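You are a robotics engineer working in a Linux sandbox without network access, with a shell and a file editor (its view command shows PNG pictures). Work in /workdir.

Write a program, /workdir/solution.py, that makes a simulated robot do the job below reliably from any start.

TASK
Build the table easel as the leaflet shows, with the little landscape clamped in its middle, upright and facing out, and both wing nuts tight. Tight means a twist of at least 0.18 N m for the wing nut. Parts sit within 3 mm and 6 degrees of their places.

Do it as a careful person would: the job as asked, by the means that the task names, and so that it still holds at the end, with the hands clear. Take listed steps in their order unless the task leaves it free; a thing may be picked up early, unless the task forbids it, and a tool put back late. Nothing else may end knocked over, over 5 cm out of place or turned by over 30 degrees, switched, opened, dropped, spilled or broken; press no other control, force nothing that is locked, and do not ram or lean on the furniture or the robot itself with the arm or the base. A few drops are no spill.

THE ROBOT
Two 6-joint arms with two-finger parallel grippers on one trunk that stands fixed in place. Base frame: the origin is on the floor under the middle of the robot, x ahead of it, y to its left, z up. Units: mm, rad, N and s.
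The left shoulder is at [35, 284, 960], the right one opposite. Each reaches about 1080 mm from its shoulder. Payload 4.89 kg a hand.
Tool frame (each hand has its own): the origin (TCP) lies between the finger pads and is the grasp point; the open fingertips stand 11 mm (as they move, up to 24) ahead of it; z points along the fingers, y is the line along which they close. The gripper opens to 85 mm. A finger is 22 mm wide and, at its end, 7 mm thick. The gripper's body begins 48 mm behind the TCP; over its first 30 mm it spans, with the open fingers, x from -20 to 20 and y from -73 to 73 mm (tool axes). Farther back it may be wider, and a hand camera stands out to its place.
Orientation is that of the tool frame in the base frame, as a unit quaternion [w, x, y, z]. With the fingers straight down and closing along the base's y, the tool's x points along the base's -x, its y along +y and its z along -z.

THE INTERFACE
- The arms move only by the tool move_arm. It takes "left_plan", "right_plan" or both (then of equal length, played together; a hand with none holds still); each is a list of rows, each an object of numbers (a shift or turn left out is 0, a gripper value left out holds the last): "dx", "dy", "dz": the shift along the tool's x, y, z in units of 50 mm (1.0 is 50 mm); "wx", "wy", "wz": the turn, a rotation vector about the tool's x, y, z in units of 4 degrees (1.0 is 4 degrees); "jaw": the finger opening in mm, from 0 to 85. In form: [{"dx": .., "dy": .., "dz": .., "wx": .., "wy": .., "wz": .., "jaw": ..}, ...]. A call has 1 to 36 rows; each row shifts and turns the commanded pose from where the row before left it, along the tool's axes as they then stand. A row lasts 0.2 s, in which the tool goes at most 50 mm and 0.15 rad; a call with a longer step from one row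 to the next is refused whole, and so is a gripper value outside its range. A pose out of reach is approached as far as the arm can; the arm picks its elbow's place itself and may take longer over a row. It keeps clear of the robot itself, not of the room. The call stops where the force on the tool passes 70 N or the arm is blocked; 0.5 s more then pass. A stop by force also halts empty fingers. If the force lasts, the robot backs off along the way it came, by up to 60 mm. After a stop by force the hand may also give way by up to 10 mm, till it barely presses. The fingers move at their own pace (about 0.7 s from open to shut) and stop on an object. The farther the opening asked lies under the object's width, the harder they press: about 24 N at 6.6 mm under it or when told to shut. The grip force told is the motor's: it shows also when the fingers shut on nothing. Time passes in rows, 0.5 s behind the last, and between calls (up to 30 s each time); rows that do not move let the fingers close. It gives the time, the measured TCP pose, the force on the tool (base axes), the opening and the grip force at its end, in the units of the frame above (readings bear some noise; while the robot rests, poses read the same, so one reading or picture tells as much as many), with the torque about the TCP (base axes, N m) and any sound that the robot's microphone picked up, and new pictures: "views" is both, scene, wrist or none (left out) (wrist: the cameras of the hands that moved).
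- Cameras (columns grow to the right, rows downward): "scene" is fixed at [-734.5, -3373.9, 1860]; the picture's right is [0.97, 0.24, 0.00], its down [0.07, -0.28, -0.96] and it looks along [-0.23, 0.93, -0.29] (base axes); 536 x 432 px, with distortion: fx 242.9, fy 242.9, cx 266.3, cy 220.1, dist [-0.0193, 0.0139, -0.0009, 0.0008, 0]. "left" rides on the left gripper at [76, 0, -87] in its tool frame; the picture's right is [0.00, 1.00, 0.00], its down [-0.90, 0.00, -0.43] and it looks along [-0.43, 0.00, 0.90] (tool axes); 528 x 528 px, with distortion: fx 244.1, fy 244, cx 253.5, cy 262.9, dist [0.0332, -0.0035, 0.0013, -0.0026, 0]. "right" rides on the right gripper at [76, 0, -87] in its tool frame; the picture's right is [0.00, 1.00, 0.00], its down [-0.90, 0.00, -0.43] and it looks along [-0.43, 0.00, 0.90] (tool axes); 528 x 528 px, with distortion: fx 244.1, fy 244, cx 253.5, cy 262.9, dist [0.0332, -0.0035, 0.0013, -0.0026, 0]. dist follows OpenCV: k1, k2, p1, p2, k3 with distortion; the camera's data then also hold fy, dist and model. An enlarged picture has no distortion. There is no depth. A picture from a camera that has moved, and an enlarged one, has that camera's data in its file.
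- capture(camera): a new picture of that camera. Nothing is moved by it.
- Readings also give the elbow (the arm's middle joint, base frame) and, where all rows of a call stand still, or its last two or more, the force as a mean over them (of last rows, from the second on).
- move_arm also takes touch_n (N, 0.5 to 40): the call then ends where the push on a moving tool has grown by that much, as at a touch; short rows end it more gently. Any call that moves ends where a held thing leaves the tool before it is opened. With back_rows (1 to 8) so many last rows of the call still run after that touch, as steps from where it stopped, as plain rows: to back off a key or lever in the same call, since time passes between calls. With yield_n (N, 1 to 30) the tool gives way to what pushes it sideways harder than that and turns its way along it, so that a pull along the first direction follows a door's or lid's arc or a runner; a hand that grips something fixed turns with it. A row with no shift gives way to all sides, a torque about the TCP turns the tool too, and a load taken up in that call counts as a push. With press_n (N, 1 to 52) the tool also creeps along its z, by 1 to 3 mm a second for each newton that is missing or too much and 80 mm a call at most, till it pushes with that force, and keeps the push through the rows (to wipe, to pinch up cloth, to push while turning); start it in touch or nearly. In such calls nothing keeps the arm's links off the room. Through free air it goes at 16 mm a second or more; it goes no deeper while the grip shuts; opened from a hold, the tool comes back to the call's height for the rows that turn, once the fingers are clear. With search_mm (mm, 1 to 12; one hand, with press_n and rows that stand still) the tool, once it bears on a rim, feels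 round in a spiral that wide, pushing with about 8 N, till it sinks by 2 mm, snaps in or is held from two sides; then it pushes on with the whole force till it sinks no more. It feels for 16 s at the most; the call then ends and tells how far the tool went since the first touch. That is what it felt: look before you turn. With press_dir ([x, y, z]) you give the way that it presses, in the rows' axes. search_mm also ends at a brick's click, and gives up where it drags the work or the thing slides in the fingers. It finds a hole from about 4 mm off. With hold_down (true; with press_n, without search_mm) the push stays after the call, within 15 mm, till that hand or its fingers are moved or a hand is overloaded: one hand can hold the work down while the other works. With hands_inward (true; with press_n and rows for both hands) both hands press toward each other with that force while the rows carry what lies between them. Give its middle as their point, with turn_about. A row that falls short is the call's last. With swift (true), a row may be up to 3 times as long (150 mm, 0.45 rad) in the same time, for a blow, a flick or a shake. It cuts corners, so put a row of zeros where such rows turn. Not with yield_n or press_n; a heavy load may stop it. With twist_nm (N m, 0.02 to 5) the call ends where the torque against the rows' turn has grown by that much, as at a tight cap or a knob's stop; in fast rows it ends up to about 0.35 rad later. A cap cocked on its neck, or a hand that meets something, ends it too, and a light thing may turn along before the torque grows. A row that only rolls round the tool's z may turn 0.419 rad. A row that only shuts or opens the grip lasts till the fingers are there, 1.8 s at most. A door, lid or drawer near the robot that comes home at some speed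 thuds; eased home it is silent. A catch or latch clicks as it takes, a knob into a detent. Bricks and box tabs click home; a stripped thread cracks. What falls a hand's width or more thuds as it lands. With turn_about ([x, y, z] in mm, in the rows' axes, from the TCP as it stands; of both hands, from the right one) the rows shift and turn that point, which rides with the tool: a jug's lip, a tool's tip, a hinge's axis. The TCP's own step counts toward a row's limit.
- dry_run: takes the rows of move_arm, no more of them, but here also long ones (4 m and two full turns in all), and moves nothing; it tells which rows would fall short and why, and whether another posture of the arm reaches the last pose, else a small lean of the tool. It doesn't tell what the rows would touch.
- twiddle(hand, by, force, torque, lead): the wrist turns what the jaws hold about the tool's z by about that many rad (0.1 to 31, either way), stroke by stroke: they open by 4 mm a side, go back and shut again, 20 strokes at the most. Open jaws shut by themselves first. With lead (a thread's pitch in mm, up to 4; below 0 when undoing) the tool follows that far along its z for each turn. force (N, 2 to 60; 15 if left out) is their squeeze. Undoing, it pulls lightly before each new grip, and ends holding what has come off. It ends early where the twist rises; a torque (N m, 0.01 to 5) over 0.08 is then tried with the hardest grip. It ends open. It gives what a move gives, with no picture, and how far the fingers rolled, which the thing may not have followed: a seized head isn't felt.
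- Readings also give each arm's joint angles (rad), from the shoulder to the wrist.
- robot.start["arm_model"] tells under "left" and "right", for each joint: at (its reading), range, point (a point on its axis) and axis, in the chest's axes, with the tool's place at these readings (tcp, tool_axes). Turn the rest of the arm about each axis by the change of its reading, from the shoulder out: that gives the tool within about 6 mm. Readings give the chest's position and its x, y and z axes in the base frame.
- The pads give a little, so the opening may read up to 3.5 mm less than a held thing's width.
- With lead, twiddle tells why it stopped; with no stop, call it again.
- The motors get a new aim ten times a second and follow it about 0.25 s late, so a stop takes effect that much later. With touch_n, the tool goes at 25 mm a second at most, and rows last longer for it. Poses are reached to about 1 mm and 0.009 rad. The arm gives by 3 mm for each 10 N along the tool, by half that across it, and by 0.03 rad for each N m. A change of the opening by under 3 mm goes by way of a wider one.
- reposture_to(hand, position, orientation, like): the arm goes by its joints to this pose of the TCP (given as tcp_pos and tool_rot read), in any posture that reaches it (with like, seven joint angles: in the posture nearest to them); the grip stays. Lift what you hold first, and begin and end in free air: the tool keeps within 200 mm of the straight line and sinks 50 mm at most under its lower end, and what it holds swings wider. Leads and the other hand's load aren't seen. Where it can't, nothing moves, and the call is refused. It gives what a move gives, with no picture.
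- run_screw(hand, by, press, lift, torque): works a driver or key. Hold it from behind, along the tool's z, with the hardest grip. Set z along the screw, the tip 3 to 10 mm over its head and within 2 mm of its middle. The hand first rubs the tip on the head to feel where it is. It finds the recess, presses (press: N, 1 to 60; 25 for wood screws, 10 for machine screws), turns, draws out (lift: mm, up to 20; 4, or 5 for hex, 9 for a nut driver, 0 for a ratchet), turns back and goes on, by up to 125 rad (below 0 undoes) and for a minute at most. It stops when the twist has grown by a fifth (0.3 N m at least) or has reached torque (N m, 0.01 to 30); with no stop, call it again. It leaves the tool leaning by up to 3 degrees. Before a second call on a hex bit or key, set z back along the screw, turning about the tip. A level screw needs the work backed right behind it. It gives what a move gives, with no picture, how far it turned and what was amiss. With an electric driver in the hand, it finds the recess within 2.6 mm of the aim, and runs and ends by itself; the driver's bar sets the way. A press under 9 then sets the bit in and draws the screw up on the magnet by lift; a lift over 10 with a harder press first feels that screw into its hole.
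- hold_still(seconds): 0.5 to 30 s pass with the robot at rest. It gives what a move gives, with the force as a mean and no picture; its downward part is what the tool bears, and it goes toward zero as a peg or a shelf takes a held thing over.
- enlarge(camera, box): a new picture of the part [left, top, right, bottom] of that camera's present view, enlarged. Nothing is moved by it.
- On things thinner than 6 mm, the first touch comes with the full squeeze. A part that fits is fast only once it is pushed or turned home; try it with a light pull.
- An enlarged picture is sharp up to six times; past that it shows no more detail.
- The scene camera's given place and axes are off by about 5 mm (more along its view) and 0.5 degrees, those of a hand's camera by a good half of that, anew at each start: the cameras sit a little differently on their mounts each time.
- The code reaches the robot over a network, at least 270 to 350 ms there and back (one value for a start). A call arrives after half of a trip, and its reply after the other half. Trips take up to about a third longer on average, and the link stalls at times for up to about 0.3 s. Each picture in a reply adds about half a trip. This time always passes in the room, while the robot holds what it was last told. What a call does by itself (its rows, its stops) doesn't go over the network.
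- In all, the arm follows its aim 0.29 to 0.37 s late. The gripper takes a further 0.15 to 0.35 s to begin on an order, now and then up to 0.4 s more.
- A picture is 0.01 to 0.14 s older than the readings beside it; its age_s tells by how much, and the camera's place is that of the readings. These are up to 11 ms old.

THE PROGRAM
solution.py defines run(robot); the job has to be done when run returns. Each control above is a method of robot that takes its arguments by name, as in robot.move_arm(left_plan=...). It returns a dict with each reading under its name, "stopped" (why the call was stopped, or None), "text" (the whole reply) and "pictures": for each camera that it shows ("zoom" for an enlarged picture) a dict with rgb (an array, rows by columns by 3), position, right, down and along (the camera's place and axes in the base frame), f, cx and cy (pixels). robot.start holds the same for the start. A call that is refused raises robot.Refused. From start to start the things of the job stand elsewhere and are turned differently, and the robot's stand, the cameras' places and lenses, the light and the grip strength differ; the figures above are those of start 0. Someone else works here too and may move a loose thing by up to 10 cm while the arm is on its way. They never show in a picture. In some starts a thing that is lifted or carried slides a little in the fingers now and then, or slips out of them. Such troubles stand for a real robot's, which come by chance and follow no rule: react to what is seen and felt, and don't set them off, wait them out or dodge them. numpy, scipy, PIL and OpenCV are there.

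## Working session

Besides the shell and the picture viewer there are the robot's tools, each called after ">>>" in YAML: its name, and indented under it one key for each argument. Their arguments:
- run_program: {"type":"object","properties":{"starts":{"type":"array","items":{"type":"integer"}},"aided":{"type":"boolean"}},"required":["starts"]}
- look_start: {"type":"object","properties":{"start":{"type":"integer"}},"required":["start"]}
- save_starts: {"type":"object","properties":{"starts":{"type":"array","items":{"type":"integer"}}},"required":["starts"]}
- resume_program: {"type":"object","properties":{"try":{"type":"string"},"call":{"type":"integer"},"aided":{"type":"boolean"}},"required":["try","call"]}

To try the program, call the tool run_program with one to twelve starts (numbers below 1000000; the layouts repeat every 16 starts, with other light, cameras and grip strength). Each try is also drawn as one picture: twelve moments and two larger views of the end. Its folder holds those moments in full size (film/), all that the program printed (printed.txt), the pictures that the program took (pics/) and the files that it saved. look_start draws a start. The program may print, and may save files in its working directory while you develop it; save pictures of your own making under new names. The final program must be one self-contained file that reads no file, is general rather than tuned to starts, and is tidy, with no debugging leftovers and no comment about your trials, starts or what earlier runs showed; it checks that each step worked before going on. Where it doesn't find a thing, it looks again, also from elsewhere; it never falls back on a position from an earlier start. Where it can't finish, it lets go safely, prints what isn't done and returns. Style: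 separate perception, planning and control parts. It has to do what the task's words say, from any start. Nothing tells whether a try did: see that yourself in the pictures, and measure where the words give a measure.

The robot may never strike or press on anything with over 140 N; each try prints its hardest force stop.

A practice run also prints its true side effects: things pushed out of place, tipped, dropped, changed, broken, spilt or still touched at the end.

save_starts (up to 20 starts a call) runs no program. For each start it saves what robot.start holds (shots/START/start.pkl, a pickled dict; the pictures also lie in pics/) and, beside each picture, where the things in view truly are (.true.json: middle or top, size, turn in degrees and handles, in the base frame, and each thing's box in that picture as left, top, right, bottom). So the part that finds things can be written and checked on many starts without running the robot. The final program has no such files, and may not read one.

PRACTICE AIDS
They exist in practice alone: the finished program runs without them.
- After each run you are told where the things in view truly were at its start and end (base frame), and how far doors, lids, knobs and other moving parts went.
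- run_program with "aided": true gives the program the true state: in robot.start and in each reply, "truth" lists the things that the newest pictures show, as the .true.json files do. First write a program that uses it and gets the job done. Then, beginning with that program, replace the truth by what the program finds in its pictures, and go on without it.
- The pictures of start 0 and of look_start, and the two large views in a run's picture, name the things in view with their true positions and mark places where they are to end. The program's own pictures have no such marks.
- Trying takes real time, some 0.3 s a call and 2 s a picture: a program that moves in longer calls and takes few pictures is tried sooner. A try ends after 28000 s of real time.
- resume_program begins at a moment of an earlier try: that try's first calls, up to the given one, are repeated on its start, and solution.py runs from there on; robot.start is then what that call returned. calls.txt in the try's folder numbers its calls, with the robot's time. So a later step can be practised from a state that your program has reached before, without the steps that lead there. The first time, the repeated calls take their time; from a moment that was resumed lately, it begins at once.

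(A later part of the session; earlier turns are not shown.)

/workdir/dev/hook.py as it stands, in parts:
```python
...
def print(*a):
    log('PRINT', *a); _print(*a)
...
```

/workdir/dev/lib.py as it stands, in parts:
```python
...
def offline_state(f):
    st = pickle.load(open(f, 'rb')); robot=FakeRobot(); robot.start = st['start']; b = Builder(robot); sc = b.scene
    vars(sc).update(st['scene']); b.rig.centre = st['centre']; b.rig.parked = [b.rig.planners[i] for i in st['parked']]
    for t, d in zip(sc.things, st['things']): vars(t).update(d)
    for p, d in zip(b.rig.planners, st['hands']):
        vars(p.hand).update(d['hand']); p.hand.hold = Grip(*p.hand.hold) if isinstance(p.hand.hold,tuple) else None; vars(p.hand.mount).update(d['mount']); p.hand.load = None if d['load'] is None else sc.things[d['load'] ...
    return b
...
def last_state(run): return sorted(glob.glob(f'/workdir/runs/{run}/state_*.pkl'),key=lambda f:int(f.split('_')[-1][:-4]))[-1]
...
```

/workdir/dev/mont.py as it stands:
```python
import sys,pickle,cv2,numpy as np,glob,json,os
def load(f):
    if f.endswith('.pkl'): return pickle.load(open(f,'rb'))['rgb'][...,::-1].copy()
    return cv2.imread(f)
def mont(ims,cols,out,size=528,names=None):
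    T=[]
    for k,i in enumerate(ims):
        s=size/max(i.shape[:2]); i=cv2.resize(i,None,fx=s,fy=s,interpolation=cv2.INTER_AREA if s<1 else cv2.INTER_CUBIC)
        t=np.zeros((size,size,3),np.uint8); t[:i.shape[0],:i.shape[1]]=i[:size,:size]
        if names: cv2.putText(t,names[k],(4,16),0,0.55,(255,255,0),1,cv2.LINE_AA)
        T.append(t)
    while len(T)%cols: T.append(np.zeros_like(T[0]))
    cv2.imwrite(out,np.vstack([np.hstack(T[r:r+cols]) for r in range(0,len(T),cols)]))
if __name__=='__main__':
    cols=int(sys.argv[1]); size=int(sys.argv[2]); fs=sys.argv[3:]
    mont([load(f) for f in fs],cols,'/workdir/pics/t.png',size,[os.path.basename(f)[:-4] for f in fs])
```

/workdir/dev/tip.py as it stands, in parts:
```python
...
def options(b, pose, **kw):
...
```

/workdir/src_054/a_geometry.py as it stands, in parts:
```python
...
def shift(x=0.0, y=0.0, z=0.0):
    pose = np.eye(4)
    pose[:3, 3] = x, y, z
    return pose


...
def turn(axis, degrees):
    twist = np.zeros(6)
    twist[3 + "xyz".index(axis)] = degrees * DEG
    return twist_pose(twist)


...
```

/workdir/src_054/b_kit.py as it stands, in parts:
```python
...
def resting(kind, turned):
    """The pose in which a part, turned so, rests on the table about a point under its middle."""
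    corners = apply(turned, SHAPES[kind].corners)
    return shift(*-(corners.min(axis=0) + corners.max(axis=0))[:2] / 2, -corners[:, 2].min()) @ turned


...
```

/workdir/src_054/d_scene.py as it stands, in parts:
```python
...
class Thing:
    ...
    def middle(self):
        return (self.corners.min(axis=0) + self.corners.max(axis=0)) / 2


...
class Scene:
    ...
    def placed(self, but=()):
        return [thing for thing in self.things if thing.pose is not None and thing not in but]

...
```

```bash
cd /workdir; cat src/h_looking.py
```

```text
# ======================================================================================
# Control, part 2: taking the cameras to where they can find and follow things.
# ======================================================================================

# How far each part may sit off in its seat: shifts (mm) and turns (degrees) along its axes.
PLAY = {"upright": ((0.25, 0.25, 0.3), (0.5, 0.6, 0.7)), "ledge": ((0.6, 0.6, 0.4), (0.5, 0.3, 0.4)),
        "canvas": ((2.0, 0.7, 0.4), (1.0, 0.3, 0.5)), "clamp": ((0.6, 0.6, 0.4), (0.5, 0.3, 0.4)),
        "rail": ((1.0, 1.0, 0.4), (0.4, 0.3, 0.8)), "nut": ((0.5, 0.5, 1.0), (1.0, 1.0, 4.0))}
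SAG = 0.3    # degrees by which the weight on the ledge draws the uprights forward in their mortises


class Looker:
    """Keeps the scene true to the table."""

    def __init__(self, rig):
        self.rig, self.scene = rig, rig.scene
        self.random = np.random.default_rng(0)
        self.vouched = None    # a thing that shows poorly from close by, but that a search found in its place

    def visit(self, planner, options, take):
        """Go to each (tool pose, joint angles) option, the nearest next, and take pictures there."""
        options, views = list(options), []
        while options:
            pose, _ = options.pop(int(np.argmin([planner.travel(joints) for _, joints in options])))
            try:
                self.rig.go(planner, pose)
            except NoWay as trouble:
                print(trouble)
                continue
            views.append(take())
        return views

    def ring(self, planner, centre):
        """Wide views outward from over a point of the table, four ways."""
        options = []
        for bearing in range(0, 360, 90):
            for radius in (300, 220, 140):
                target = centre + apply(turn("z", bearing), (radius, 0, 0))
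                poses = planner.view_poses(target, (470,), (20,), (bearing + 180, bearing + 160, bearing + 200))
                if poses:
                    options.append(poses[0])
                    break
        return self.visit(planner, options, planner.hand.picture)

    def measure_table(self, planner):
        """Two views side by side, and the level on which they agree."""
        hand, target = planner.hand, self.rig.centre - 280 * UP
        options = planner.view_poses(target, (470, 520), (20,))
        if not options:
            raise Trouble("there is no place to see the table from")
        pose, _ = min(options, key=lambda option: planner.travel(option[1]))
        inward = unit((planner.arm.foot - pose[:3, 3]) * (1, 1, 0))
        views = []
        for spot in (pose, shift(*(110 * np.cross(UP, inward) + 15 * inward)) @ pose):
            self.rig.go(planner, spot, 85.0)
            views.append(hand.picture())
        return views, table_height(views, target)

    def find_base(self, views, centre):
        """The base, and with it the table's true height, which may lie a little off the centre's."""
        scene, base, best = self.scene, self.scene.base, (0.0, None)
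        for offset in (-6, -20, 8, -34):
            scene.table = centre[2] + offset
            for _, pose in scene.candidates(base, views, centre, 400)[:2]:
                pose = fit_pose(base.shape, pose, views, sliding(base.shape, pose, 3, 1, 6))
                best = max(best, (scene.likeness(base, pose, views), pose), key=first)
            if best[0] > 0.6:
                break
        if best[0] < 0.35:
            raise Trouble("the base is not to be seen")
        base.pose = best[1]
        scene.table = base.pose[2, 3]

    def look_around_base(self, planner):
        """Wide and close views of the base from five places, as unlike as the arm can reach."""
        hand, base = planner.hand, self.scene.base
        options = planner.view_poses(base.middle, (400, 480, 560), (10, 35, 52))

        def novelty(option):
            pose = option[0]
            unlike = min(gap_between(pose, other)[1] + 1.5 * lean(inv(pose) @ other) for other, _ in chosen)
            return unlike - 0.05 * np.linalg.norm(pose[:3, 3] - base.middle)

        chosen = sorted(options, key=lambda option: planner.travel(option[1]))[:1]
        while len(chosen) < min(5, len(options)):
            chosen.append(max(options, key=novelty))
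        views = self.visit(planner, chosen, lambda: (hand.picture(), hand.close_up(base.corners, 20)))
        if len(views) < 2:
            raise Trouble(f"the {hand.side} hand cannot see the base")
        return zip(*views)

    def calibrate(self, planner):
        """Look at the base from several sides and correct the camera's mount. Returns the wide views."""
        scene, base, mount = self.scene, self.scene.base, planner.hand.mount
        for _ in range(3):
            wide, close = self.look_around_base(planner)
            blockers = scene.blockers(base)
            pose = fit_pose(base.shape, base.pose, wide, sliding(base.shape, base.pose, 10, 2, 12), blockers)
            pose = calibrate(mount, base.shape, pose, close, sliding(base.shape, pose, 5, 2, 5), blockers)
            if agreement(base.shape, pose, close, blockers) > 0.6:
                scene.move_easel(pose)
                mount.table_colour = table_colour(wide, pose[:3, 3], pose[2, 3])
                planner.hand.calibrated = True
                return list(wide)
            mount.correction = np.eye(4)
            self.find_easel(wide)
        raise Trouble(f"the {planner.hand.side} hand's views of the base do not agree")

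    def survey(self):
        """Find the table and all things on it."""
        scene, planner = self.scene, self.rig.surveyor()
        views, level = self.measure_table(planner)
        centre = np.r_[self.rig.centre[:2], level]
        scene.headroom = level + SHAPES["leaflet"].high[2] + 10
        views += self.ring(planner, centre)
        self.find_base(views, centre)
        views += self.calibrate(planner)
        scene.table = scene.base.pose[2, 3]
        lost = scene.find([thing for thing in scene.things if thing is not scene.holder], views, centre, 560)
        if lost:
            views += self.look_over(planner, scene.base.middle, 3) + self.ring(planner, scene.base.middle)
            lost = scene.find(lost, views, scene.base.middle, 560)
        for thing in scene.leaflet, scene.canvas:
            if thing.pose is None:
                raise Trouble(f"the {thing.kind} is not to be seen")
        scene.map_clutter(views)
        scene.mark_ground()
        for thing in lost:
            if self.examine(planner, thing, views, scene.base.middle, 560):
                scene.map_clutter(views)
                scene.mark_ground()

    def check_loose(self, planner, thing):
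        """Fit a thing on the table anew from close by, or else search for it. Returns whether it was in its place."""
        scene, views = self.scene, [planner.hand.close_up(thing.corners)]
        freedom = sliding(thing.shape, thing.pose, 3.0, 8.0 if thing.kind == "nut" else 2.0, 0.5)
        pose = fit_pose(thing.shape, thing.pose, views, freedom, scene.blockers(thing))
        vouched, self.vouched = self.vouched, None
        moved = np.linalg.norm(apply(pose, thing.shape.corners) - thing.corners, axis=1).mean()
        if scene.likeness(thing, pose, views) > (0.36 if moved < 6 else scene.LIKE):
            scene.put(thing, pose)
        elif thing is not vouched:
            middle = thing.middle
            self.relocate(planner, thing, middle)
            self.vouched = thing if np.linalg.norm(thing.middle - middle) < 5 else None
            return False
        return True

    def look_over(self, planner, centre, count, take=None):
        """Views of a point of the table, wide unless told otherwise, from a few places that lie apart."""
        options = planner.view_poses(centre, (340, 430, 520), (10, 30, 45))
        chosen = sorted(options, key=lambda option: planner.travel(option[1]))[:1]

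        def novelty(option):
            eye = (option[0] @ planner.hand.mount.camera)[:3, 3]
            apart = min(np.linalg.norm(eye - (other @ planner.hand.mount.camera)[:3, 3]) for other, _ in chosen)
            return min(apart, 220) - 0.4 * np.linalg.norm(eye - centre) - 30 * planner.travel(option[1])

        while len(chosen) < min(count, len(options)):
            chosen.append(max(options, key=novelty))
        return self.visit(planner, chosen, take or planner.hand.picture)

    def sweep(self, planner):
        """Wide views all over the table, from other sides each time."""
        points = self.random.permutation(self.scene.patch_points())
        options = [planner.view_poses(point, (430, 520), (10, 25)) for point in points[spread_out(points, 8)]]
        chosen = [some[self.random.integers(len(some))] for some in options if some]
        return self.visit(planner, chosen, planner.hand.picture)

    def relocate(self, planner, thing, near):
        """Find a thing that is not where it was: near that point first, then all over the table."""
        scene, centre = self.scene, np.r_[near[:2], self.scene.table]
        thing.pose = None
        views = self.look_over(planner, centre, 2)
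        if self.is_seated(thing, views) or self.examine(planner, thing, views, centre, 240):
            return
        views += self.sweep(planner)
        if not self.is_seated(thing, views) and not self.examine(planner, thing, views, scene.base.middle, 560):
            raise Trouble(f"the {thing.kind} is lost")

    def examine(self, planner, thing, views, centre, radius):
        """Go through the places where the views may show a lost thing, from close by if in doubt.

        Returns whether the thing was found.
        """
        scene = self.scene
        for likeness, pose in scene.suspects(thing, views, centre, radius)[:3]:
            if likeness > 0.3 and (likeness < 0.76 or flips_from(thing.kind, pose)):
                corners = apply(pose, thing.shape.corners)
                middle, size = corners.mean(axis=0), np.ptp(corners, axis=0).max()
                close = self.look_over(planner, middle, 2, functools.partial(planner.hand.close_up, corners, 25.0))
                found = scene.suspects(thing, close, middle, 25 + size * 0.6) if close else []
                likeness, pose = found[0] if found else (0.0, None)
            if likeness > scene.LIKE:
                scene.put(thing, pose)
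                if thing is scene.canvas:
                    self.check_facing(planner)
                return True
        return False

    def check_facing(self, planner):
        """See which way round the canvas is, from before it if the arm gets there. If wrong, it is not mounted."""
        canvas = self.scene.canvas
        options = planner.view_poses(canvas.middle, (300, 380, 460), (35, 50))

        def effort(option):
            eye = (option[0] @ planner.hand.mount.camera)[:3, 3]
            frontal = unit(canvas.middle - eye) @ canvas.pose[:3, 1]
            return abs(frontal) < 0.45, frontal < 0, planner.travel(option[1])

        for _ in range(2):
            if not self.scene.turn_canvas(self.visit(planner, sorted(options, key=effort)[:1], planner.hand.picture)):
                break

    def is_seated(self, thing, views):
        """Whether a lost part has dropped into its seat; if so, that is noted."""
        scene = self.scene
        for seat in scene.open_seats(thing.kind) if thing.kind != "nut" else ():
            pose = fit_pose(thing.shape, scene.base.pose @ seat, views, freedom_in(np.eye(4), (1.5,) * 3, (1,) * 3),
                            scene.blockers())
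            if scene.likeness(thing, pose, views) > scene.LIKE:
                thing.pose, thing.seat = pose, seat
                return True
        return False

    def find_easel(self, views):
        """Find the base, which is not where it was."""
        scene, parts = self.scene, self.scene.easel()
        poses = [part.pose for part in parts]
        for part in parts:
            part.pose = None
        found = scene.candidates(scene.base, views, poses[0][:3, 3], 240)
        for part, pose in zip(parts, poses):
            part.pose = pose
        if not found or found[0][0] < 0.4:
            raise Trouble("the base is lost")
        both_ways = [found[0][1] @ turn("z", yaw) for yaw in (0, 180)]
        scene.move_easel(max(both_ways, key=lambda pose: pose[:3, 0] @ poses[0][:3, 0]))

    def relocate_easel(self):
        """See where the easel stands, with a hand whose view no part blocks."""
        planner = next(planner for planner in self.rig.planners if not planner.hand.load)
        views = self.look_over(planner, self.scene.base.middle, 3)
        if self.fit_easel(planner.hand, views, ()) < 0.55:
            self.find_easel(views)

    def fit_load(self, hand, views):
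        """Fit the held part anew, from farther off if it has slid. Returns how well it agrees with the views."""
        shape, guess, blockers = hand.load.shape, views[-1].tool @ hand.held, self.scene.blockers()
        turns = {"ledge": (1.0, 1.5, 0.3), "nut": (0.5, 1.5, 4.0)}.get(hand.load.kind, (0.1, 1.5, 0.1))
        best, score, strained = guess, -1.0, False
        for loose in (1.0, 3.0, 7.0):
            freedom = freedom_in(inv(hand.held), (1.5 * loose, 0.7, 1.2 * loose), np.multiply(turns, (1, loose, 1)))
            pose = fit_pose(shape, guess, views, freedom, blockers)
            share = agreement(shape, pose, views, blockers)
            if share > score + (-0.03 if strained else 0.06 + loose / 70):
                best, score = pose, share
            strained = gap_between(guess, best)[0] > 2 * loose
            if score > 0.8 and not strained:
                break
        hand.hold = hand.hold._replace(pose=inv(best) @ views[-1].tool)
        return score

    def fit_easel(self, hand, views, kinds):
        """Fit the base anew, and then the mounted parts of these kinds. Returns how well the easel agrees."""
        scene, base = self.scene, self.scene.base
        load = [(hand.load.shape, hand.tool @ hand.held)] if hand.load else []
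        blockers = scene.blockers(base) + load
        pose, score = base.pose, -1.0
        for loose in (1.0, 4.0):
            freedom = sliding(base.shape, base.pose, loose, loose / 2, 0.3)
            fitted = fit_pose(base.shape, base.pose, views, freedom, blockers)
            share = agreement(base.shape, fitted, views, blockers, credit=3.0)
            if share > score + 0.08:
                pose, score = fitted, share
            if score > 0.85:
                break
        scene.move_easel(pose)
        outlines = visible_edges(base.shape, pose, views, blockers)
        sag = 0.0 if scene.open_seats("ledge") else SAG
        for part in scene.easel():
            if part.kind in kinds:
                blockers = scene.blockers(part) + load
                guess = base.pose @ turn("x", sag) @ part.seat if part.kind == "upright" else part.pose
                part.pose = fit_pose(part.shape, guess, views, freedom_in(np.eye(4), *PLAY[part.kind]), blockers)
                outlines += visible_edges(part.shape, part.pose, views, blockers)
        return share_found(outlines, credit=3.0)

    def fit_stud(self, hand, seat, views):
        """A nut's seat, moved from the middle of the rail's hole to where the stud stands in it."""
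        freedom = freedom_in(np.eye(4), (1.0, 1.0, 0.2), ())
        pose = fit_pose(SHAPES["stud"], seat, views, freedom, [(hand.load.shape, hand.tool @ hand.held)])
        return raised(pose, seat[2, 3] - pose[2, 3])

    def fit_mounted(self, hand, part):
        """Fit a part that was just mounted. Returns its shift from its seat, or None if it is not to be seen there."""
        views, scene = [hand.picture()], self.scene
        self.fit_easel(hand, views, ())
        blockers, guess, score = scene.blockers(part), part.pose, -1.0
        for loose in (1.0, 3.0, 9.0):
            shifts, turns = PLAY[part.kind]
            shifts = np.multiply(shifts, (min(loose, 4.0), 1, loose))
            pose = fit_pose(part.shape, guess, views, freedom_in(np.eye(4), shifts, turns), blockers)
            share = agreement(part.shape, pose, views, blockers)
            if share > score + 0.1:
                part.pose, score = pose, share
        return (inv(scene.base.pose) @ part.pose - part.seat)[:3, 3] if score > 0.3 else None
```

```bash
cd /workdir; grep -l "RESULT tau\|RESULT slide" runs/*/log.txt; for f in $(grep -l "RESULT slide" runs/*/log.txt); do echo $f; grep "RESULT slide" $f; done | head -30; for f in $(grep -l "RESULT tau" runs/*/log.txt); do echo $f; grep "PRINT" $f | head -8; done
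```

```text
runs/037_start140/log.txt
runs/038_start140/log.txt
runs/039_start140/log.txt
runs/038_start140/log.txt
RESULT slide 0 [-5.6  1.2  9.8] mu 0.58
RESULT slide 0 [-4.9  0.5  7.7] mu 0.64
RESULT slide 0 [-6.5 -0.2  9.8] mu 0.67
RESULT slide 16 [-4.   1.5  5.9] mu 0.72
RESULT slide 16 [-3.4  0.   6.6] mu 0.51
RESULT slide 16 [-2.7  1.2  4.4] mu 0.68
runs/037_start140/log.txt
PRINT 76 5 65 129.5 90 [586.0, -101.0, 728.0]
PRINT 76 10 65 129.5 90 [584.0, -103.0, 728.0]
PRINT calls 155 cpu 7 real 59
runs/038_start140/log.txt
PRINT 76 7 0 129.5 90 [575.0, -91.0, 728.0]
PRINT 76 3 68 129.5 90 [564.0, -98.0, 728.0]
PRINT calls 206 cpu 10 real 207
runs/039_start140/log.txt
PRINT 76 7 62 129.5 1 [526.0, -147.0, 785.0]
PRINT calls 148 cpu 5 real 64
```

```bash
cd /workdir; for r in runs/0{33,34,35,36,37,38,39,40,44,45,46,47,48,49,50,51,52,53,54}_*; do [ -f $r/printed.txt ] && { c=$(grep -c "canvas slipped" $r/printed.txt); [ $c -gt 0 ] && echo "$r $c $(grep -v '^calls' $r/printed.txt | tail -1 | cut -c1-80)"; }; done; ls -d runs/0{33,34,35,36,37,38,39,40,44,45,46,47,48,49,50,51,52,53,54}_* 2>/dev/null | wc -l; cat runs/0{33,34,35,36,37,38,39,40,44,45,46,47,48,49,50,51,52,53,54}_*/printed.txt | grep slipped | sort | uniq -c
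```

```text
runs/034_start121 1 []
runs/045_start1012 1 The easel is built.
runs/046_start183 1 The easel is built.
runs/046_start184 1 The easel is built.
runs/046_start185 1 The easel is built.
runs/046_start186 1 The easel is built.
runs/046_start187 1 The easel is built.
runs/046_start188 1 Not done: canvas not mounted
runs/046_start189 1 The easel is built.
runs/046_start190 1 Not done: canvas not mounted
runs/046_start191 1 The easel is built.
runs/046_start192 1 The easel is built.
runs/046_start193 1 The easel is built.
runs/050_start208 1 The easel is built.
runs/053_start233 1 Not done: 1 x canvas not mounted; 1 x clamp not mounted; 1 x rail not mounted; 2
runs/053_start240 1 Not done: 1 x nut not mounted
runs/054_start1026 1 The easel is built.
122
     17 the canvas slipped out of the fingers
      4 the clamp slipped out of the fingers
      7 the ledge slipped out of the fingers
     18 the nut slipped out of the fingers
     15 the rail slipped out of the fingers
      8 the upright slipped out of the fingers
```

```bash
cd /workdir; cat runs/039_start140/log.txt | cut -c1-220; grep -n "tries" runs/039_start140/solution.py | head; ls runs | tr '\n' ' ' | cut -c1-3000; grep RESULT runs/038_start140/log.txt | cut -c1-150 | tail -32
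```

```text
  #129 t406 move_arm {'left_plan': 29}  tcp [ 346.7  426.6 1395.8] F [ 0.1 -0.6  0.2] T [-4.  1.  2.] gap 69.8  
  #130 t413 move_arm {'right_plan': 28} [82.0] tcp [607.3 -82.1 784.9] F [ 0.5  0.1 -0.2] T [ 2.  2. -1.] gap 82.3  
     EXTRA {'1.80 times; it has an f, cx and cy of its own': ''}
    fit canvas moved [-0.7  0.9 -0.5  0.   0.2  0. ] agree 0.97 vs truth [-0.1 -0.7  0.2] yaw 0.2 tilt 90.0/90
  #133 t417 move_arm {'right_plan': 4}  tcp [614.8 -84.8 749.1] F [ 0.8 -0.3 -0.4] T [-2.  2.  1.] gap 82.3  
  #134 t420 move_arm {'right_plan': 13, 'touch_n': 3.0}  tcp [613.6 -81.7 740. ] F [-0.4 -0.2  0.8] T [-3.  3. -1.] gap 82.8 stopped in row 13 (right hand): TOUCH 
   left 3.113975269228301
  #135 t422 move_arm {'right_plan': 4}  tcp [613.9 -81.2 738.6] F [-1.6  0.1 14.4] T [-21.  23. -23.] gap 85.0  
  #136 t424 move_arm {'right_plan': 1} [62.0] tcp [616.1 -79.9 742.7] F [ 5.2  3.6 20.8] T [-44.  69.   3.] gap 74.4  
RESULT shut [592.0, -97.0, 728.0] 127.0 90 [720.0, 736.0] F [ 1.4  2.3 19. ] gap 74.4
  #138 t427 move_arm {'right_plan': 8}  tcp [ 579.4 -107.5  797.8] F [ 3.6 -0.4 16.7] T [-54.  67.  -3.] gap 71.5  
RESULT tau 40 [568.0, -115.0, 764.0] 127.0 54 [719.0, 809.0] F [ 3.6 -0.4 16.7] gap 71.5
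  #140 t430 move_arm {'right_plan': 5}  tcp [ 550.4 -129.6  817.7] F [ 5.9  0.9 25.3] T [-14.   7.  -1.] gap 68.9  
RESULT tau 65 [552.0, -127.0, 780.0] 128.0 30 [719.0, 840.0] F [ 5.9  0.9 25.3] gap 68.9
  #142 t432 move_arm {'right_plan': 3}  tcp [ 539.6 -137.   824.8] F [2.7 1.3 6.9] T [ 10. -11.   0.] gap 63.1 stopped in row 3 (right hand): the held thing left the tool; the commanded pose is now the measured one 
     EXTRA {'stopped in row 3 (right hand)': 'the held thing left the tool; the commanded pose is now the measured one'}
RESULT tau 80 [546.0, -132.0, 782.0] 128.0 24 [720.0, 845.0] F [2.7 1.3 6.9] gap 63.1
  #144 t434 move_arm {'right_plan': 2}  tcp [ 504.  -165.2  829.1] F [-2.3  0.9 27.1] T [ 60. -68.   5.] gap 67.9  
RESULT tau 90 [528.0, -146.0, 785.0] 128.0 3 [720.0, 850.0] F [-2.3  0.9 27.1] gap 67.9
  #146 t437 move_arm {'right_plan': 5}  tcp [ 503.4 -165.7  831.6] F [-0.6  0.1 14.5] T [ 31. -36.   5.] gap 65.4  
  #147 t439 move_arm {'right_plan': 7}  tcp [ 505.8 -164.2  896.3] F [0.  0.3 0. ] T [-3. -1. -1.] gap 62.3  
RESULT end [526.0, -147.0, 785.0] 128.0 1 [720.0, 850.0] F [0.  0.3 0. ] gap 62.3
PRINT 76 7 62 129.5 1 [526.0, -147.0, 785.0]
STATE 148
PRINT calls 148 cpu 5 real 64
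2482:        for tries_left in (2, 1, 0):
2491:            if not tries_left:
002_start1 003_start0 004_start0 005_start0 006_start0 007_start1 007_start2 008_start0 008_start10 008_start11 008_start12 008_start13 008_start3 008_start4 008_start5 008_start6 008_start7 008_start8 008_start9 009_start0 010_start0 011_start0 012_start0 013_start0 014_start0 015_start0 016_start0 017_start0 017_start1 017_start2 017_start4 018_start2 019_start2 020_start0 020_start11 020_start5 020_start8 021_start1 021_start12 021_start5 021_start8 022_start12 022_start14 022_start15 022_start2 023_start12 023_start14 023_start15 023_start2 024_start12 024_start14 024_start15 024_start2 025_start0 025_start15 025_start4 025_start8 026_start0 026_start1 026_start10 026_start11 026_start13 026_start3 026_start4 026_start5 026_start6 026_start7 026_start8 026_start9 027_start11 028_start8 029_start8 030_start8 031_start1 031_start10 031_start11 031_start3 032_start0 032_start14 032_start2 032_start7 033_start10 033_start3 033_start6 033_start8 034_start103 034_start106 034_start114 034_start121 035_start1000 035_start1001 035_start1002 035_start1003 036_start128 036_start130 036_start133 036_start140 037_start140 038_start140 039_start140 040_start101 040_start102 040_start104 040_start105 040_start107 040_start108 040_start109 040_start110 040_start111 040_start112 040_start113 040_start115 041_start116 041_start117 041_start118 041_start119 041_start120 041_start122 041_start123 041_start124 041_start125 041_start126 041_start127 041_start129 042_start4 043_start131 043_start132 043_start134 043_start135 043_start136 043_start137 043_start138 043_start139 043_start141 043_start142 043_start143 043_start144 044_start1004 044_start1005 044_start1006 044_start1007 044_start1008 044_start1009 044_start1010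 044_start1011 044_start1012 044_start1013 044_start1014 044_start1015 045_start1005 045_start1008 045_start1012 045_start1014 045_start148 045_start153 045_start157 045_start164 045_start169 045_start180 046_start182 046_start183 046_start184 046_start185 046_start186 046_start187 046_start188 046_start189 046_start190 046_start191 046_start192 046_start193 047_start188 048_start139 049_start194 049_start195 049_start196 049_start197 049_start200 049_start206 050_start195 050_start208 050_start209 050_start210 050_start212 050_start213 050_start214 050_start215 050_start216 050_start217 050_start218 050_start219 051_start209 051_start220 051_start221 051_start222 051_start223 051_start224 051_start225 051_start226 051_start227 051_start228 051_start229 051_start230 052_start227 053_start231 053_start232 053_start233 053_start234 053_start235 053_start236 053_start237 053_start238 053_start239 053_start240 053_start241 053_start242 054_start1016 054_start1017 054_start1018 054_start1019 054_start1020 054_start1021 054_start1022 054_start1023 054_start1024 054_start1025 054_start1026 054_start1027 
RESULT pressed [-5.4 -0.3 11. ] z 0.4610565645009501
RESULT slide 0 [-5.6  1.2  9.8] mu 0.58
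RESULT slide 0 [-4.9  0.5  7.7] mu 0.64
RESULT slide 0 [-6.5 -0.2  9.8] mu 0.67
RESULT slid [589.0, -99.0, 728.0] 127.0 90 [720.0, 736.0] F [ 0.3 -0.1  0.4] gap 0.0
RESULT pressed [-1.6 -1.   6.9] z 0.36105656450104107
RESULT slide 16 [-4.   1.5  5.9] mu 0.72
RESULT slide 16 [-3.4  0.   6.6] mu 0.51
RESULT slide 16 [-2.7  1.2  4.4] mu 0.68
RESULT slid [578.0, -86.0, 728.0] 127.0 90 [720.0, 736.0] F [-0.8  0.1  0.2] gap 0.0
RESULT shut [578.0, -86.0, 728.0] 127.0 90 [720.0, 736.0] F [-0.5  0.6 19.7] gap 71.0
RESULT tau 5 [577.0, -87.0, 731.0] 127.0 87 [720.0, 742.0] F [ 5.4  3.8 16.1] gap 70.9
RESULT tau 10 [575.0, -88.0, 737.0] 127.0 82 [720.0, 754.0] F [ 5.6  4.4 15.2] gap 70.4
RESULT tau 15 [573.0, -90.0, 742.0] 127.0 77 [720.0, 764.0] F [ 6.7  3.7 18.1] gap 70.4
RESULT tau 20 [569.0, -93.0, 745.0] 127.0 74 [720.0, 770.0] F [ 3.4  5.9 16.1] gap 70.0
RESULT tau 25 [566.0, -94.0, 750.0] 127.0 69 [720.0, 781.0] F [ 2.6  5.7 16.3] gap 70.0
RESULT tau 30 [564.0, -96.0, 755.0] 127.0 64 [720.0, 791.0] F [ 4.   5.3 18.1] gap 70.0
RESULT tau 35 [562.0, -98.0, 760.0] 127.0 59 [719.0, 800.0] F [ 1.8  7.2 19.5] gap 70.0
RESULT tau 40 [559.0, -100.0, 764.0] 127.0 54 [719.0, 809.0] F [ 2.1  5.  21.7] gap 70.0
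RESULT tau 45 [555.0, -103.0, 768.0] 127.0 49 [719.0, 817.0] F [ 4.5  4.8 24.1] gap 69.2
RESULT tau 50 [552.0, -106.0, 772.0] 127.0 43 [719.0, 825.0] F [ 2.   6.1 25.8] gap 69.2
RESULT tau 55 [548.0, -108.0, 774.0] 127.0 40 [719.0, 829.0] F [ 3.3  5.5 31.4] gap 64.8
RESULT tau 60 [575.0, -91.0, 728.0] 126.0 90 [720.0, 736.0] F [ 0.4  0.  -0.1] gap 13.9
RESULT end [575.0, -91.0, 728.0] 126.0 90 [720.0, 736.0] F [ 0.  -0.2  0.2] gap 0.0
RESULT shut [575.0, -91.0, 728.0] 126.0 90 [720.0, 736.0] F [-1.4 -0.1 14.4] gap 73.3
RESULT tau 5 [572.0, -93.0, 728.0] 125.0 90 [720.0, 736.0] F [1.4 1.6 6.6] gap 71.7
RESULT tau 10 [568.0, -95.0, 733.0] 126.0 85 [720.0, 746.0] F [0.7 1.6 5.2] gap 71.0
RESULT tau 15 [566.0, -96.0, 737.0] 126.0 81 [720.0, 755.0] F [1.3 1.7 5.9] gap 70.5
RESULT tau 20 [564.0, -98.0, 728.0] 125.0 90 [720.0, 736.0] F [-0.3  0.1 -0.2] gap 68.1
RESULT end [564.0, -98.0, 728.0] 125.0 90 [720.0, 736.0] F [ 0.4 -0.2  0.1] gap 68.1
```

```bash
cd /workdir; for r in runs/04[1-3]_*; do echo $r $(grep -v "^calls" $r/printed.txt | tail -1 | cut -c1-120); done; for r in runs/046_* runs/047_* runs/048_* runs/049_* runs/050_start208 runs/053_start233 runs/053_start240; do echo "$r: $(grep -A3 'PRINT the canvas slipped' $r/log.txt | grep 'truth' | head -1) | $(grep -v '^calls' $r/printed.txt | tail -1 | cut -c1-50)"; done
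```

```text
runs/041_start116 <run_path>.Trouble: the ledge could not be mounted
runs/041_start117 [[796.0, -148.0, 809.0], -55.0, 0, [744.0, 874.0]]
runs/041_start118 [[828.0, -198.0, 752.0], 19.0, 90, [744.0, 760.0]]
runs/041_start119 [[582.0, -63.0, 740.0], -70.0, 90, [720.0, 761.0]]
runs/041_start120 <run_path>.Trouble: the ledge could not be mounted
runs/041_start122 [[912.0, -16.0, 754.0], -52.0, 95, [736.0, 773.0]]
runs/041_start123 [[521.0, -563.0, 769.0], -101.0, 48, [719.0, 818.0]]
runs/041_start124 [[887.0, 65.0, 796.0], -43.0, 7, [720.0, 872.0]]
runs/041_start125 [[716.0, -155.0, 785.0], -33.0, 0, [720.0, 850.0]]
runs/041_start126 [[574.0, -651.0, 743.0], -87.0, 104, [720.0, 767.0]]
runs/041_start127 [[604.0, -623.0, 742.0], -93.0, 103, [720.0, 764.0]]
runs/041_start129 [[870.0, -52.0, 747.0], -28.0, 103, [720.0, 774.0]]
runs/042_start4
runs/043_start131 [[388.0, -535.0, 736.0], -85.0, 97, [720.0, 752.0]]
runs/043_start132 [[900.0, -91.0, 791.0], -32.0, 0, [726.0, 856.0]]
runs/043_start134 <run_path>.Trouble: the ledge could not be mounted
runs/043_start135 [[816.0, -101.0, 808.0], -44.0, 5, [735.0, 881.0]]
runs/043_start136 [[641.0, -677.0, 746.0], -88.0, 106, [720.0, 772.0]]
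runs/043_start137 [[371.0, -15.0, 728.0], -122.0, 90, [720.0, 736.0]]
runs/043_start138 [[865.0, -97.0, 751.0], 3.0, 89, [740.0, 762.0]]
runs/043_start139 [[300.0, -464.0, 736.0], -87.0, 98, [720.0, 753.0]]
runs/043_start141 [[942.0, -64.0, 791.0], -32.0, 0, [726.0, 856.0]]
runs/043_start142 [[572.0, -680.0, 744.0], -90.0, 102, [720.0, 768.0]]
runs/043_start143 <run_path>.Trouble: the ledge could not be mounted
runs/043_start144 [[899.0, -75.0, 791.0], -56.0, 0, [726.0, 856.0]]
runs/046_start182:  | The easel is built.
runs/046_start183:       truth landscape [566.0, -58.0, 741.0] yaw -76.0 tilt 90 foot 720.0 | The easel is built.
runs/046_start184:       truth landscape [518.0, -710.0, 751.0] yaw -89.0 tilt 87 foot 739.0 | The easel is built.
runs/046_start185:       truth landscape [702.0, -158.0, 745.0] yaw -50.0 tilt 101 foot 720.0 | The easel is built.
runs/046_start186:       truth landscape [928.0, -59.0, 791.0] yaw -37.0 tilt 0 foot 726.0 | The easel is built.
runs/046_start187:       truth landscape [306.0, -453.0, 739.0] yaw -88.0 tilt 100 foot 720.0 | The easel is built.
runs/046_start188:       truth landscape [903.0, -15.0, 750.0] yaw -76.0 tilt 80 foot 720.0 | Not done: canvas not mounted
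runs/046_start189:       truth landscape [942.0, -65.0, 791.0] yaw -32.0 tilt 0 foot 726.0 | The easel is built.
runs/046_start190:       truth landscape [285.0, -548.0, 728.0] yaw -51.0 tilt 90 foot 720.0 | Not done: canvas not mounted
runs/046_start191:       truth landscape [624.0, -679.0, 758.0] yaw -92.0 tilt 79 foot 738.0 | The easel is built.
runs/046_start192:       truth landscape [844.0, -48.0, 783.0] yaw -80.0 tilt 55 foot 737.0 | The easel is built.
runs/046_start193:       truth landscape [819.0, -109.0, 785.0] yaw -41.0 tilt 0 foot 720.0 | The easel is built.
runs/047_start188:  | The easel is built.
runs/048_start139:  | The easel is built.
runs/049_start194:  | The easel is built.
runs/049_start195:  | The easel is built.
runs/049_start196:  | The easel is built.
runs/049_start197:  | The easel is built.
runs/049_start200:  | The easel is built.
runs/049_start206:  | The easel is built.
runs/050_start208:       truth landscape [907.0, -84.0, 791.0] yaw -56.0 tilt 1 foot 726.0 | The easel is built.
runs/053_start233:       truth landscape [447.0, 78.0, 728.0] yaw -121.0 tilt 90 foot 720.0 | Not done: 1 x canvas not mounted; 1 x clamp not mo
runs/053_start240:       truth landscape [902.0, -79.0, 791.0] yaw -56.0 tilt 0 foot 726.0 | Not done: 1 x nut not mountedgrep: runs/042_start4/printed.txt: No such file or directory
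```

```bash
cd /workdir; export OMP_NUM_THREADS=1; cat > dev/u1.py <<'E'
exec(open('/workdir/dev/lib.py').read()); exec(open('/workdir/dev/tip.py').read())
for run,c,yaw in (('053_start233',(447,78),-121),('046_start190',(285,-548),-51),('043_start137',(371,-15),-122)):
    b=offline_state(last_state(run)); sc=b.scene
    pose=shift(*c,sc.table)@turn('z',yaw)@resting('canvas',turn('x',90)); sc.canvas.pose=pose
    for p in b.rig.planners: p.hand.load=None
    print(run,last_state(run),[(t.kind,t.middle.round()) for t in sc.placed() if t.kind in('base','holder')])
    for rigid in (90,75,60,50):
        for o in options(b,pose,rigid=rigid):
            if o[6]==o[7]: print('  ',rigid,'cost %.1f'%o[0],o[1].hand.side,'L',o[3],'k',o[4],'flip',o[5],'toward',o[2][:2,1],'room %.0f'%o[8])
print(b.rig.planners[0].arm.limits)
E
python3 dev/u1.py; grep -n "def fingertip_reach" -A6 src/*.py
```

```text
053_start233 /workdir/runs/053_start233/state_180.pkl [('base', array([682.,  32., 740.])), ('holder', array([935., -92., 730.]))]
   90 cost inf right L 129.5 k 0 flip 0 toward [ 0.86 -0.52] room -30
   90 cost inf right L 129.5 k 0 flip 180 toward [ 0.86 -0.52] room -30
   90 cost inf left L 179.4 k 1 flip 180 toward [0.52 0.86] room -1
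   75 cost 1.4 right L 179.4 k 3 flip 0 toward [-0.52 -0.86] room 17
   75 cost 1.4 right L 179.4 k 3 flip 180 toward [-0.52 -0.86] room 17
   75 cost inf left L 129.5 k 0 flip 0 toward [ 0.86 -0.52] room -30
   75 cost inf right L 129.5 k 0 flip 0 toward [ 0.86 -0.52] room -30
   75 cost inf left L 129.5 k 0 flip 180 toward [ 0.86 -0.52] room -30
   75 cost inf right L 129.5 k 0 flip 180 toward [ 0.86 -0.52] room -30
   75 cost inf left L 179.4 k 1 flip 180 toward [0.52 0.86] room 1
   60 cost 0.6 left L 179.4 k 1 flip 180 toward [0.52 0.86] room 9
   60 cost 1.1 right L 179.4 k 3 flip 0 toward [-0.52 -0.86] room 61
   60 cost 1.1 right L 179.4 k 3 flip 180 toward [-0.52 -0.86] room 47
   60 cost 1.8 left L 179.4 k 3 flip 0 toward [-0.52 -0.86] room 50
   60 cost inf left L 129.5 k 0 flip 0 toward [ 0.86 -0.52] room -30
   60 cost inf right L 129.5 k 0 flip 0 toward [ 0.86 -0.52] room -30
   60 cost inf left L 129.5 k 0 flip 180 toward [ 0.86 -0.52] room -30
   60 cost inf right L 129.5 k 0 flip 180 toward [ 0.86 -0.52] room -30
   60 cost inf right L 129.5 k 2 flip 180 toward [-0.86  0.52] room -45
   50 cost 0.0 left L 179.4 k 1 flip 180 toward [0.52 0.86] room 17
   50 cost 0.2 left L 179.4 k 3 flip 0 toward [-0.52 -0.86] room 61
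   50 cost 0.4 right L 179.4 k 3 flip 0 toward [-0.52 -0.86] room 61
   50 cost 0.4 right L 179.4 k 3 flip 180 toward [-0.52 -0.86] room 47
   50 cost inf left L 129.5 k 0 flip 0 toward [ 0.86 -0.52] room -24
   50 cost inf right L 129.5 k 0 flip 0 toward [ 0.86 -0.52] room -24
   50 cost inf left L 129.5 k 0 flip 180 toward [ 0.86 -0.52] room -24
   50 cost inf right L 129.5 k 0 flip 180 toward [ 0.86 -0.52] room -24
   50 cost inf right L 129.5 k 2 flip 180 toward [-0.86  0.52] room -16
046_start190 /workdir/runs/046_start190/state_202.pkl [('base', array([ 426., -507.,  741.])), ('holder', array([ 484., -735.,  730.]))]
043_start137 /workdir/runs/043_start137/state_104.pkl [('base', array([687.,  36., 742.])), ('holder', array([934., -90., 731.]))]
   90 cost 0.0 right L 129.5 k 0 flip 0 toward [ 0.85 -0.53] room 45
   90 cost 1.5 left L 179.4 k 1 flip 180 toward [0.53 0.85] room 32
   90 cost 1.8 right L 129.5 k 0 flip 180 toward [ 0.85 -0.53] room 18
   90 cost inf left L 179.4 k 3 flip 0 toward [-0.53 -0.85] room -86
   75 cost 0.0 right L 129.5 k 0 flip 0 toward [ 0.85 -0.53] room 44
   75 cost 1.0 left L 179.4 k 1 flip 180 toward [0.53 0.85] room 36
   75 cost 1.8 right L 129.5 k 0 flip 180 toward [ 0.85 -0.53] room 28
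   75 cost inf left L 129.5 k 0 flip 0 toward [ 0.85 -0.53] room -22
   75 cost inf left L 129.5 k 0 flip 180 toward [ 0.85 -0.53] room -22
   75 cost inf left L 129.5 k 2 flip 0 toward [-0.85  0.53] room -47
   75 cost inf left L 129.5 k 2 flip 180 toward [-0.85  0.53] room -47
   75 cost inf left L 179.4 k 3 flip 0 toward [-0.53 -0.85] room -78
   60 cost 0.0 right L 129.5 k 0 flip 0 toward [ 0.85 -0.53] room 61
   60 cost 0.0 right L 179.4 k 1 flip 0 toward [0.53 0.85] room 67
   60 cost 0.0 left L 179.4 k 1 flip 180 toward [0.53 0.85] room 48
   60 cost 0.0 right L 179.4 k 1 flip 180 toward [0.53 0.85] room 67
   60 cost 1.7 left L 129.5 k 0 flip 0 toward [ 0.85 -0.53] room 6
   60 cost 1.7 left L 129.5 k 0 flip 180 toward [ 0.85 -0.53] room 6
   60 cost 1.8 right L 129.5 k 0 flip 180 toward [ 0.85 -0.53] room 48
   60 cost 2.0 left L 129.5 k 2 flip 0 toward [-0.85  0.53] room 14
   60 cost 2.0 left L 129.5 k 2 flip 180 toward [-0.85  0.53] room 14
   60 cost inf right L 129.5 k 2 flip 180 toward [-0.85  0.53] room -0
   60 cost inf left L 179.4 k 3 flip 0 toward [-0.53 -0.85] room -49
   50 cost 0.0 left L 129.5 k 0 flip 0 toward [ 0.85 -0.53] room 31
   50 cost 0.0 right L 129.5 k 0 flip 0 toward [ 0.85 -0.53] room 85
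   50 cost 0.0 left L 129.5 k 0 flip 180 toward [ 0.85 -0.53] room 31
   50 cost 0.0 right L 179.4 k 1 flip 0 toward [0.53 0.85] room 75
   50 cost 0.0 left L 179.4 k 1 flip 180 toward [0.53 0.85] room 54
   50 cost 0.0 right L 179.4 k 1 flip 180 toward [0.53 0.85] room 73
   50 cost 0.5 right L 129.5 k 2 flip 180 toward [-0.85  0.53] room 16
   50 cost 1.8 right L 129.5 k 0 flip 180 toward [ 0.85 -0.53] room 59
   50 cost 2.4 left L 129.5 k 2 flip 0 toward [-0.85  0.53] room 9
   50 cost 2.4 left L 129.5 k 2 flip 180 toward [-0.85  0.53] room 9
   50 cost inf left L 179.4 k 3 flip 0 toward [-0.53 -0.85] room -19
[[-2.93  2.93]
 [-1.62  1.91]
 [ 0.22  2.76]
 [-1.11  4.72]
 [ 0.45  2.48]
 [-3.01  3.01]]
src/c_vision.py:7:def fingertip_reach(opening):
src/c_vision.py-8-    """How far the fingertips stand ahead of the TCP; they swing forward as they shut."""
src/c_vision.py-9-    swing = math.asin(opening / 114.3 - 0.087)
src/c_vision.py-10-    return 11.0 + 53.5 * (math.cos(swing) - math.cos(41 * DEG))
src/c_vision.py-11-
src/c_vision.py-12-
src/c_vision.py-13-def gripper_shape(opening):
```

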